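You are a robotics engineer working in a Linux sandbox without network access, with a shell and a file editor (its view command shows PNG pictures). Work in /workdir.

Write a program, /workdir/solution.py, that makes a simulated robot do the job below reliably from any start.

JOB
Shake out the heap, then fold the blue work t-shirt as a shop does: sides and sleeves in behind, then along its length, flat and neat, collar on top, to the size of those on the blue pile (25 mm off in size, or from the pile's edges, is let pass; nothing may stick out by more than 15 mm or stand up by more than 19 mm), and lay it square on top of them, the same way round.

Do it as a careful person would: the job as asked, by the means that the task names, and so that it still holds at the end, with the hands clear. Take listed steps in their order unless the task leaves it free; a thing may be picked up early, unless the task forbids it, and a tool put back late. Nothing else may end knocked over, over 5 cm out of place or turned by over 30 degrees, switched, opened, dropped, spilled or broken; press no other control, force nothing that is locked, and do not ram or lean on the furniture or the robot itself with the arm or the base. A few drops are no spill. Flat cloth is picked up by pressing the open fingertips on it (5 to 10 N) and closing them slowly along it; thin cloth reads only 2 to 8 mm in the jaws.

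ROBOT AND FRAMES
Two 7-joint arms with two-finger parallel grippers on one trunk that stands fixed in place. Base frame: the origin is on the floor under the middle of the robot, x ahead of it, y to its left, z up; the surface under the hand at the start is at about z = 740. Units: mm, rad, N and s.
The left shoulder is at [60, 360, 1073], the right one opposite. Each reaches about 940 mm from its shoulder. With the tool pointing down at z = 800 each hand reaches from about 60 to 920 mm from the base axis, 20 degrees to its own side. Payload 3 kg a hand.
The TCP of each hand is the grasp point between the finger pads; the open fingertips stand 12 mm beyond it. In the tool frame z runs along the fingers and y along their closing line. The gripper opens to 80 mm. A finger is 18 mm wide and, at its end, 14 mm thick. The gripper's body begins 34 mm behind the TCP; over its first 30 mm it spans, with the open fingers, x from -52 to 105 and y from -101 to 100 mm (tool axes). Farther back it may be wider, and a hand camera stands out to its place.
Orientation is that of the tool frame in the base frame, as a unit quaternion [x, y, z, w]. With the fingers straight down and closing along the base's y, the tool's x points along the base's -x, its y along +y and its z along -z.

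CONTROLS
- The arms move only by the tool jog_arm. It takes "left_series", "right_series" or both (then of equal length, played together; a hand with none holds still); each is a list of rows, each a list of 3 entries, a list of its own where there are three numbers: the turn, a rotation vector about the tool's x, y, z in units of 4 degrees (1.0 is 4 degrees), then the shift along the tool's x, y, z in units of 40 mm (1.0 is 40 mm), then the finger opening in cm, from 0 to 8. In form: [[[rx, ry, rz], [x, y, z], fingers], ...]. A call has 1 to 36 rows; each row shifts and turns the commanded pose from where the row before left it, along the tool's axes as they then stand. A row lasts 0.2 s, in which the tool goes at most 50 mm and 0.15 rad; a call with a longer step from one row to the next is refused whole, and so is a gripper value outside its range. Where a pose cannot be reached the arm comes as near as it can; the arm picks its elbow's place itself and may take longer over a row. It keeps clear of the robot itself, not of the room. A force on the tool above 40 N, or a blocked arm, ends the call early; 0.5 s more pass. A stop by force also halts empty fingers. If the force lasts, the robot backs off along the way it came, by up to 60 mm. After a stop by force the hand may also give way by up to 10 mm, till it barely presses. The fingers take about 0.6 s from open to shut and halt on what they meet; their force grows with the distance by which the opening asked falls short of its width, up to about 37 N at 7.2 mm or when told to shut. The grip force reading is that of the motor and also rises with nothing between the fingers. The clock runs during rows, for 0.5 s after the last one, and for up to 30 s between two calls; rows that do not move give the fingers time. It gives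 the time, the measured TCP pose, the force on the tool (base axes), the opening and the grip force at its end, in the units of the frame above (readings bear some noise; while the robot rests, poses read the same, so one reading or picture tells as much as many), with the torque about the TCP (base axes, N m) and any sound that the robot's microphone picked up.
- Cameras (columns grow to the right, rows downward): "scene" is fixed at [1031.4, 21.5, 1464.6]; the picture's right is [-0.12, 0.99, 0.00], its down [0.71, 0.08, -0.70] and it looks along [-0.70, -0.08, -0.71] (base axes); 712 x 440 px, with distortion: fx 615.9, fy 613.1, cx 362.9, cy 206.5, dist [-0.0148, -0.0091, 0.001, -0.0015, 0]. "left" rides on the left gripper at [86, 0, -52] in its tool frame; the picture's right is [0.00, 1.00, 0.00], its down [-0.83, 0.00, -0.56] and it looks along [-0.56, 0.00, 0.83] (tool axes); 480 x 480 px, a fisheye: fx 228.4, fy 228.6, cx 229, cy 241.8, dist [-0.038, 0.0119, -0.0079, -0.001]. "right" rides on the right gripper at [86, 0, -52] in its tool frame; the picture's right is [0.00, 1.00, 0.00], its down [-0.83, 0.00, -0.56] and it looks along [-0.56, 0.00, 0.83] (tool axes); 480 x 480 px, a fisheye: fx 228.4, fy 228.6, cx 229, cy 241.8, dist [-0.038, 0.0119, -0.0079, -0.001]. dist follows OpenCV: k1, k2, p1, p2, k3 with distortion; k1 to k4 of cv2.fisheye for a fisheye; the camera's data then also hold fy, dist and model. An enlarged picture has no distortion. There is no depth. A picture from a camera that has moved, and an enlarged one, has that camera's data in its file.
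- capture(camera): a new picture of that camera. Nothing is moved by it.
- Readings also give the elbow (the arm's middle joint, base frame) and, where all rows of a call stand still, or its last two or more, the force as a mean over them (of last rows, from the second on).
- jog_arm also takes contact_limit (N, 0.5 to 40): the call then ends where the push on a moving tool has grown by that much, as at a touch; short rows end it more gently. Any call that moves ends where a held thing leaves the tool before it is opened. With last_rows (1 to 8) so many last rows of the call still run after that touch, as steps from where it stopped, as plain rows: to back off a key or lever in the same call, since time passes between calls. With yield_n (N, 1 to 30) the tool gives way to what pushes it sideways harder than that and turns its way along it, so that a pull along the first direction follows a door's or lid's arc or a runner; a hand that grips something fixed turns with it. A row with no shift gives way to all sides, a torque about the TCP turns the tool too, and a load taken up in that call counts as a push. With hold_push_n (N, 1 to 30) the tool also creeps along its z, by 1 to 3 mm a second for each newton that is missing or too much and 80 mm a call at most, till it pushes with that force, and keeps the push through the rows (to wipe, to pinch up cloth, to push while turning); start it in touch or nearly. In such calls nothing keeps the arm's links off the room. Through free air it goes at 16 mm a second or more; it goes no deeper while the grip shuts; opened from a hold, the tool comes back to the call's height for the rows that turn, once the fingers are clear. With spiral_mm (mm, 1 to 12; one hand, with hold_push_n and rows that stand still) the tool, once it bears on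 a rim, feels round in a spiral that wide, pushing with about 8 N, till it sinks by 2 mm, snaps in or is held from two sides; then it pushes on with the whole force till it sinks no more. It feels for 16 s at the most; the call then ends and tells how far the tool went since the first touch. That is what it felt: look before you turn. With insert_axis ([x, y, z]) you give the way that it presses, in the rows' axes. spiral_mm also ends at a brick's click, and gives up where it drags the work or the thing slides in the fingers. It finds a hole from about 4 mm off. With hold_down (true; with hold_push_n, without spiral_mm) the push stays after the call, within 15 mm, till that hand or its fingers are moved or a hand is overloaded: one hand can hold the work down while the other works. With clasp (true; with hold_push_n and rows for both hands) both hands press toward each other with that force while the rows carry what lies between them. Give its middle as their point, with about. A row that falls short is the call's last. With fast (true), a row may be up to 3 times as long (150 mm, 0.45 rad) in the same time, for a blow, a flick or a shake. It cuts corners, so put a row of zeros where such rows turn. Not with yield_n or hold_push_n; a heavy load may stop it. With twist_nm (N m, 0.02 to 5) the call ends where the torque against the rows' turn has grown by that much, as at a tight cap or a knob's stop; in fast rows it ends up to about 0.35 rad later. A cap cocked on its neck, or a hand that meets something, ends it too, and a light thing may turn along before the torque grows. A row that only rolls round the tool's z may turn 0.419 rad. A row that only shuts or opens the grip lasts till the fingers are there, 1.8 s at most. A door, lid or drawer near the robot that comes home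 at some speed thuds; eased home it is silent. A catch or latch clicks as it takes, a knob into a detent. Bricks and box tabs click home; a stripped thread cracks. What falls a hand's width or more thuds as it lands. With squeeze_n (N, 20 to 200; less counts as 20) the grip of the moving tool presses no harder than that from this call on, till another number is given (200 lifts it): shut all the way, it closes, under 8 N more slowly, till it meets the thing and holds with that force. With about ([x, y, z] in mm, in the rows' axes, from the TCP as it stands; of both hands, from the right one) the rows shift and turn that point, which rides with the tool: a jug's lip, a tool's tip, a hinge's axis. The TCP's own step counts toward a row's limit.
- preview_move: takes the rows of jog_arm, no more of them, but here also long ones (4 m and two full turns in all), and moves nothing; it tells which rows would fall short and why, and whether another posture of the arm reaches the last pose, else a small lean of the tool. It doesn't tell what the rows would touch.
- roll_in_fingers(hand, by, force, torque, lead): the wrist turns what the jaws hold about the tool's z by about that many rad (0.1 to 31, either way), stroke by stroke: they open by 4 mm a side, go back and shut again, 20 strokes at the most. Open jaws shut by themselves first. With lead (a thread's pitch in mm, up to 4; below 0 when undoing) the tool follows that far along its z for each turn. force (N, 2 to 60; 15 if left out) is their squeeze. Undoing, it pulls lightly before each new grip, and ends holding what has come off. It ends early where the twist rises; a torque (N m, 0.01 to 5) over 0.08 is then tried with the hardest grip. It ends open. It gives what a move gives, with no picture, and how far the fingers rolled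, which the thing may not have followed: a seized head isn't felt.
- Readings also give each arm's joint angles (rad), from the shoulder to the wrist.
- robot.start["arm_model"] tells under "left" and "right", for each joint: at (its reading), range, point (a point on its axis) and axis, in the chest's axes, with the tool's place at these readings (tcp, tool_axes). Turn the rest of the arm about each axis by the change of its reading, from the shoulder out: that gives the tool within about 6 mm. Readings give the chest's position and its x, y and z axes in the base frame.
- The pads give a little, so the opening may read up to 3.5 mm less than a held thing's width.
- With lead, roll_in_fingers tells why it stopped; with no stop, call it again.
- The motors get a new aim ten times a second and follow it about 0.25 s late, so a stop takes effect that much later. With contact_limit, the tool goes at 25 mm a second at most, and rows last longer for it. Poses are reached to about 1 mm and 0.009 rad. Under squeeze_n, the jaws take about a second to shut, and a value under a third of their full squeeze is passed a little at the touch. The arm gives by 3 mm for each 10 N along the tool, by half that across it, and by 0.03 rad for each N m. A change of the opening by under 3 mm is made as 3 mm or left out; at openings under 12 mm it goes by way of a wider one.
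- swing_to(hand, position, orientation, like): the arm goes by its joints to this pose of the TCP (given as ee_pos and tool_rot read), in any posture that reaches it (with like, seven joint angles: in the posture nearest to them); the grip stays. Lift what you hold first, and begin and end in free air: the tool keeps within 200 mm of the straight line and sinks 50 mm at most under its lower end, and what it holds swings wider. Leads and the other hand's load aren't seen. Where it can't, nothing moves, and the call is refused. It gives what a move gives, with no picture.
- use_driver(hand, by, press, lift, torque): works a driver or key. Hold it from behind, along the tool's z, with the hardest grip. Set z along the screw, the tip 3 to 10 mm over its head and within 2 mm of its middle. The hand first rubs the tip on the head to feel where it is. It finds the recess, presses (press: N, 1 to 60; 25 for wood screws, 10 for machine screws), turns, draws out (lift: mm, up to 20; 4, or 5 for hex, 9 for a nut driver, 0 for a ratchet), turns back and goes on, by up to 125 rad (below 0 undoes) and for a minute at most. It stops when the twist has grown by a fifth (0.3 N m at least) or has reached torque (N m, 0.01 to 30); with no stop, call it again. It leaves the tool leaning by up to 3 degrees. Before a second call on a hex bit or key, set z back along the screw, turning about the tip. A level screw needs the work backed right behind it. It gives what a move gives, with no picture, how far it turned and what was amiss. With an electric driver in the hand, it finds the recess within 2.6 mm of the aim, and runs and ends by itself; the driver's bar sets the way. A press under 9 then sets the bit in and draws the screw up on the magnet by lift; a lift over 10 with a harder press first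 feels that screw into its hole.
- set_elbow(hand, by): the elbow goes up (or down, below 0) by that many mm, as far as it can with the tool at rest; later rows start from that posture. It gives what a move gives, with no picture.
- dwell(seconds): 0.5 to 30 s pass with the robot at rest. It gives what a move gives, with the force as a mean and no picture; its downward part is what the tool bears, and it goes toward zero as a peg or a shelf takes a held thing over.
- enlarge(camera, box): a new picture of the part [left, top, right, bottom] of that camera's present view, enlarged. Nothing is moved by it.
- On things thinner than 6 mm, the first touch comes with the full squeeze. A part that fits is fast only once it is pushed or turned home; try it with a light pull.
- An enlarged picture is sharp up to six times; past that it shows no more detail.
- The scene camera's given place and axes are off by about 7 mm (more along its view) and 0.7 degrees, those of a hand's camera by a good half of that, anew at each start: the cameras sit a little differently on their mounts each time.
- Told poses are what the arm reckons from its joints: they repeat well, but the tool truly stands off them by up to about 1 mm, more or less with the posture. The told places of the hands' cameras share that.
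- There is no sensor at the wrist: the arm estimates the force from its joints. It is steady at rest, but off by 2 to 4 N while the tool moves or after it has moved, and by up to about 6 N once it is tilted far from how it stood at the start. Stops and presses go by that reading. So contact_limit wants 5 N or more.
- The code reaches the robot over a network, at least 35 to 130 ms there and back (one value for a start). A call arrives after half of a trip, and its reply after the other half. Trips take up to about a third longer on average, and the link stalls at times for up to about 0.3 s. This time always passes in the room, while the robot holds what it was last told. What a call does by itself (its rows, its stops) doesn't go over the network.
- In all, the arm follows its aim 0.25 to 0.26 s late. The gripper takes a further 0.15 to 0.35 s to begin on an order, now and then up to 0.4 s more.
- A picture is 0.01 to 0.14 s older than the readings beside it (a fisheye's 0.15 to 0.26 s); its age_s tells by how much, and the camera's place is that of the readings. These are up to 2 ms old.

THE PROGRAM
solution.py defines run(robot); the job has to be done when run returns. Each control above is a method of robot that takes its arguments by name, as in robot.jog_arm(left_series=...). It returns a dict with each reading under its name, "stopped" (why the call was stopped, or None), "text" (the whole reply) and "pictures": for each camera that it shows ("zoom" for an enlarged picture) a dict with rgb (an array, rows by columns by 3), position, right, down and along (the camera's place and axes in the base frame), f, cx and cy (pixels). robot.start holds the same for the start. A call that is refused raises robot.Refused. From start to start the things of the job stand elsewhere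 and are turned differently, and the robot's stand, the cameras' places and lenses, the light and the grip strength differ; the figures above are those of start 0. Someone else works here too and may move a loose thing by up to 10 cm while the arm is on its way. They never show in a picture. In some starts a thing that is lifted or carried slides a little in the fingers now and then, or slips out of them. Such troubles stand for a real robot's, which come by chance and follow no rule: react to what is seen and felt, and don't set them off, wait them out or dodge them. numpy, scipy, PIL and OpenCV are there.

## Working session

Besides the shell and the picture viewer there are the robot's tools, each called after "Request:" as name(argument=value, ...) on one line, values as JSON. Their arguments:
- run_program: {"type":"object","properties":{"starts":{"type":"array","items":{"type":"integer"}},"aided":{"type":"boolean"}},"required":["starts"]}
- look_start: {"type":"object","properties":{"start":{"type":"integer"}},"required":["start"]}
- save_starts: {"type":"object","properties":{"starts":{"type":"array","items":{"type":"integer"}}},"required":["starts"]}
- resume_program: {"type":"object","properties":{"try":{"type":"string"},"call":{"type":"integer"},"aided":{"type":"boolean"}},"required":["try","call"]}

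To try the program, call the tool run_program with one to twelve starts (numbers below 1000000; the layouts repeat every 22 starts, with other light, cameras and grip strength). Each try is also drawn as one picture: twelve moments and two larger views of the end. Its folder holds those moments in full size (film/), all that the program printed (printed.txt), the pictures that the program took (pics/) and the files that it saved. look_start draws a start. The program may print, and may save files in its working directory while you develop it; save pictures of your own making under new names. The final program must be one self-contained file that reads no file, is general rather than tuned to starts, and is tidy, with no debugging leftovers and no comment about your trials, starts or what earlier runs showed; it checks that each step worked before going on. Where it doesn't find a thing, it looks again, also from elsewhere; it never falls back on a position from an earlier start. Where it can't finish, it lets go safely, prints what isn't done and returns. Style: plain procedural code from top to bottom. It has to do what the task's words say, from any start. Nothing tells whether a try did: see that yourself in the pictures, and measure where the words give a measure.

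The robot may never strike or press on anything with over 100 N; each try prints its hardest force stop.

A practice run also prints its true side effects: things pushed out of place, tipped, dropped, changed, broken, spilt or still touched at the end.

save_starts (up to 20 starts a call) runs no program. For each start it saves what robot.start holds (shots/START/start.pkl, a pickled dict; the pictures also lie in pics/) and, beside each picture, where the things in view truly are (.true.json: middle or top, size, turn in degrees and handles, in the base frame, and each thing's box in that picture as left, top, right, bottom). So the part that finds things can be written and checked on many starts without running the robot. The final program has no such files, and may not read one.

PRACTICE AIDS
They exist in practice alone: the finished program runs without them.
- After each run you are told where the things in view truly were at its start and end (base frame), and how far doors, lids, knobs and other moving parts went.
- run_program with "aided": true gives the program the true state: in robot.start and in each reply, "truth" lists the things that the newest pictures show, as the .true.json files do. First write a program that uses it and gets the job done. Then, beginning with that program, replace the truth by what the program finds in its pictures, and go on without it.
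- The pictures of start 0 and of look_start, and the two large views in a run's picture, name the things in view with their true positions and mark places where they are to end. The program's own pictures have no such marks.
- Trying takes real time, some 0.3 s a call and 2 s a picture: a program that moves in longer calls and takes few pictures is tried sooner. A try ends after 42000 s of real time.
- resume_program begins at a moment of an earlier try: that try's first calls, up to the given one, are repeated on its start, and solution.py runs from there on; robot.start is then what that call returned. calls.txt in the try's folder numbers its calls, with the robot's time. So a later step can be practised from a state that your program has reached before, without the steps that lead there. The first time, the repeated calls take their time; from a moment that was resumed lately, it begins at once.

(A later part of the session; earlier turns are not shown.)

View /workdir/m.png

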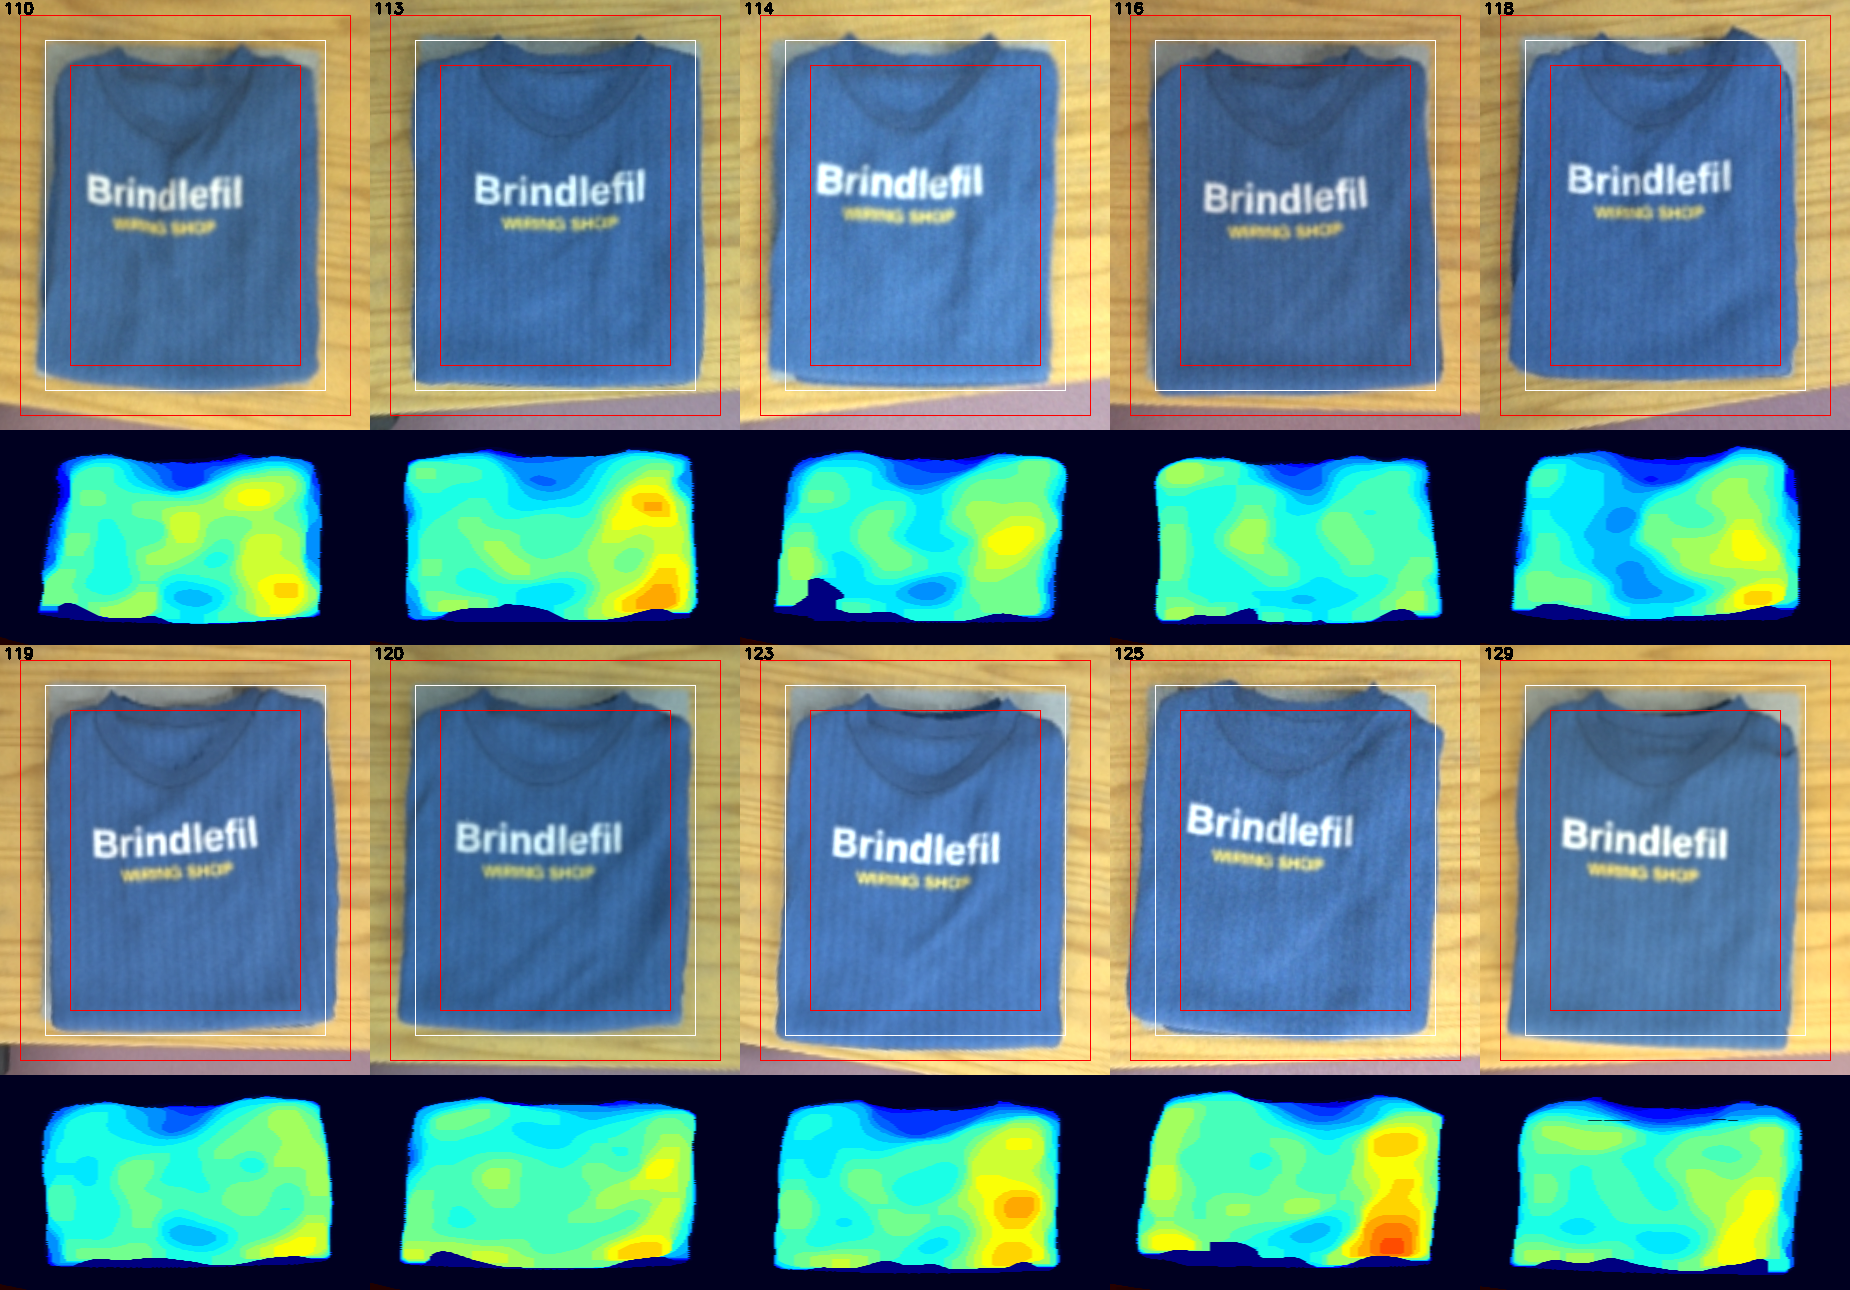

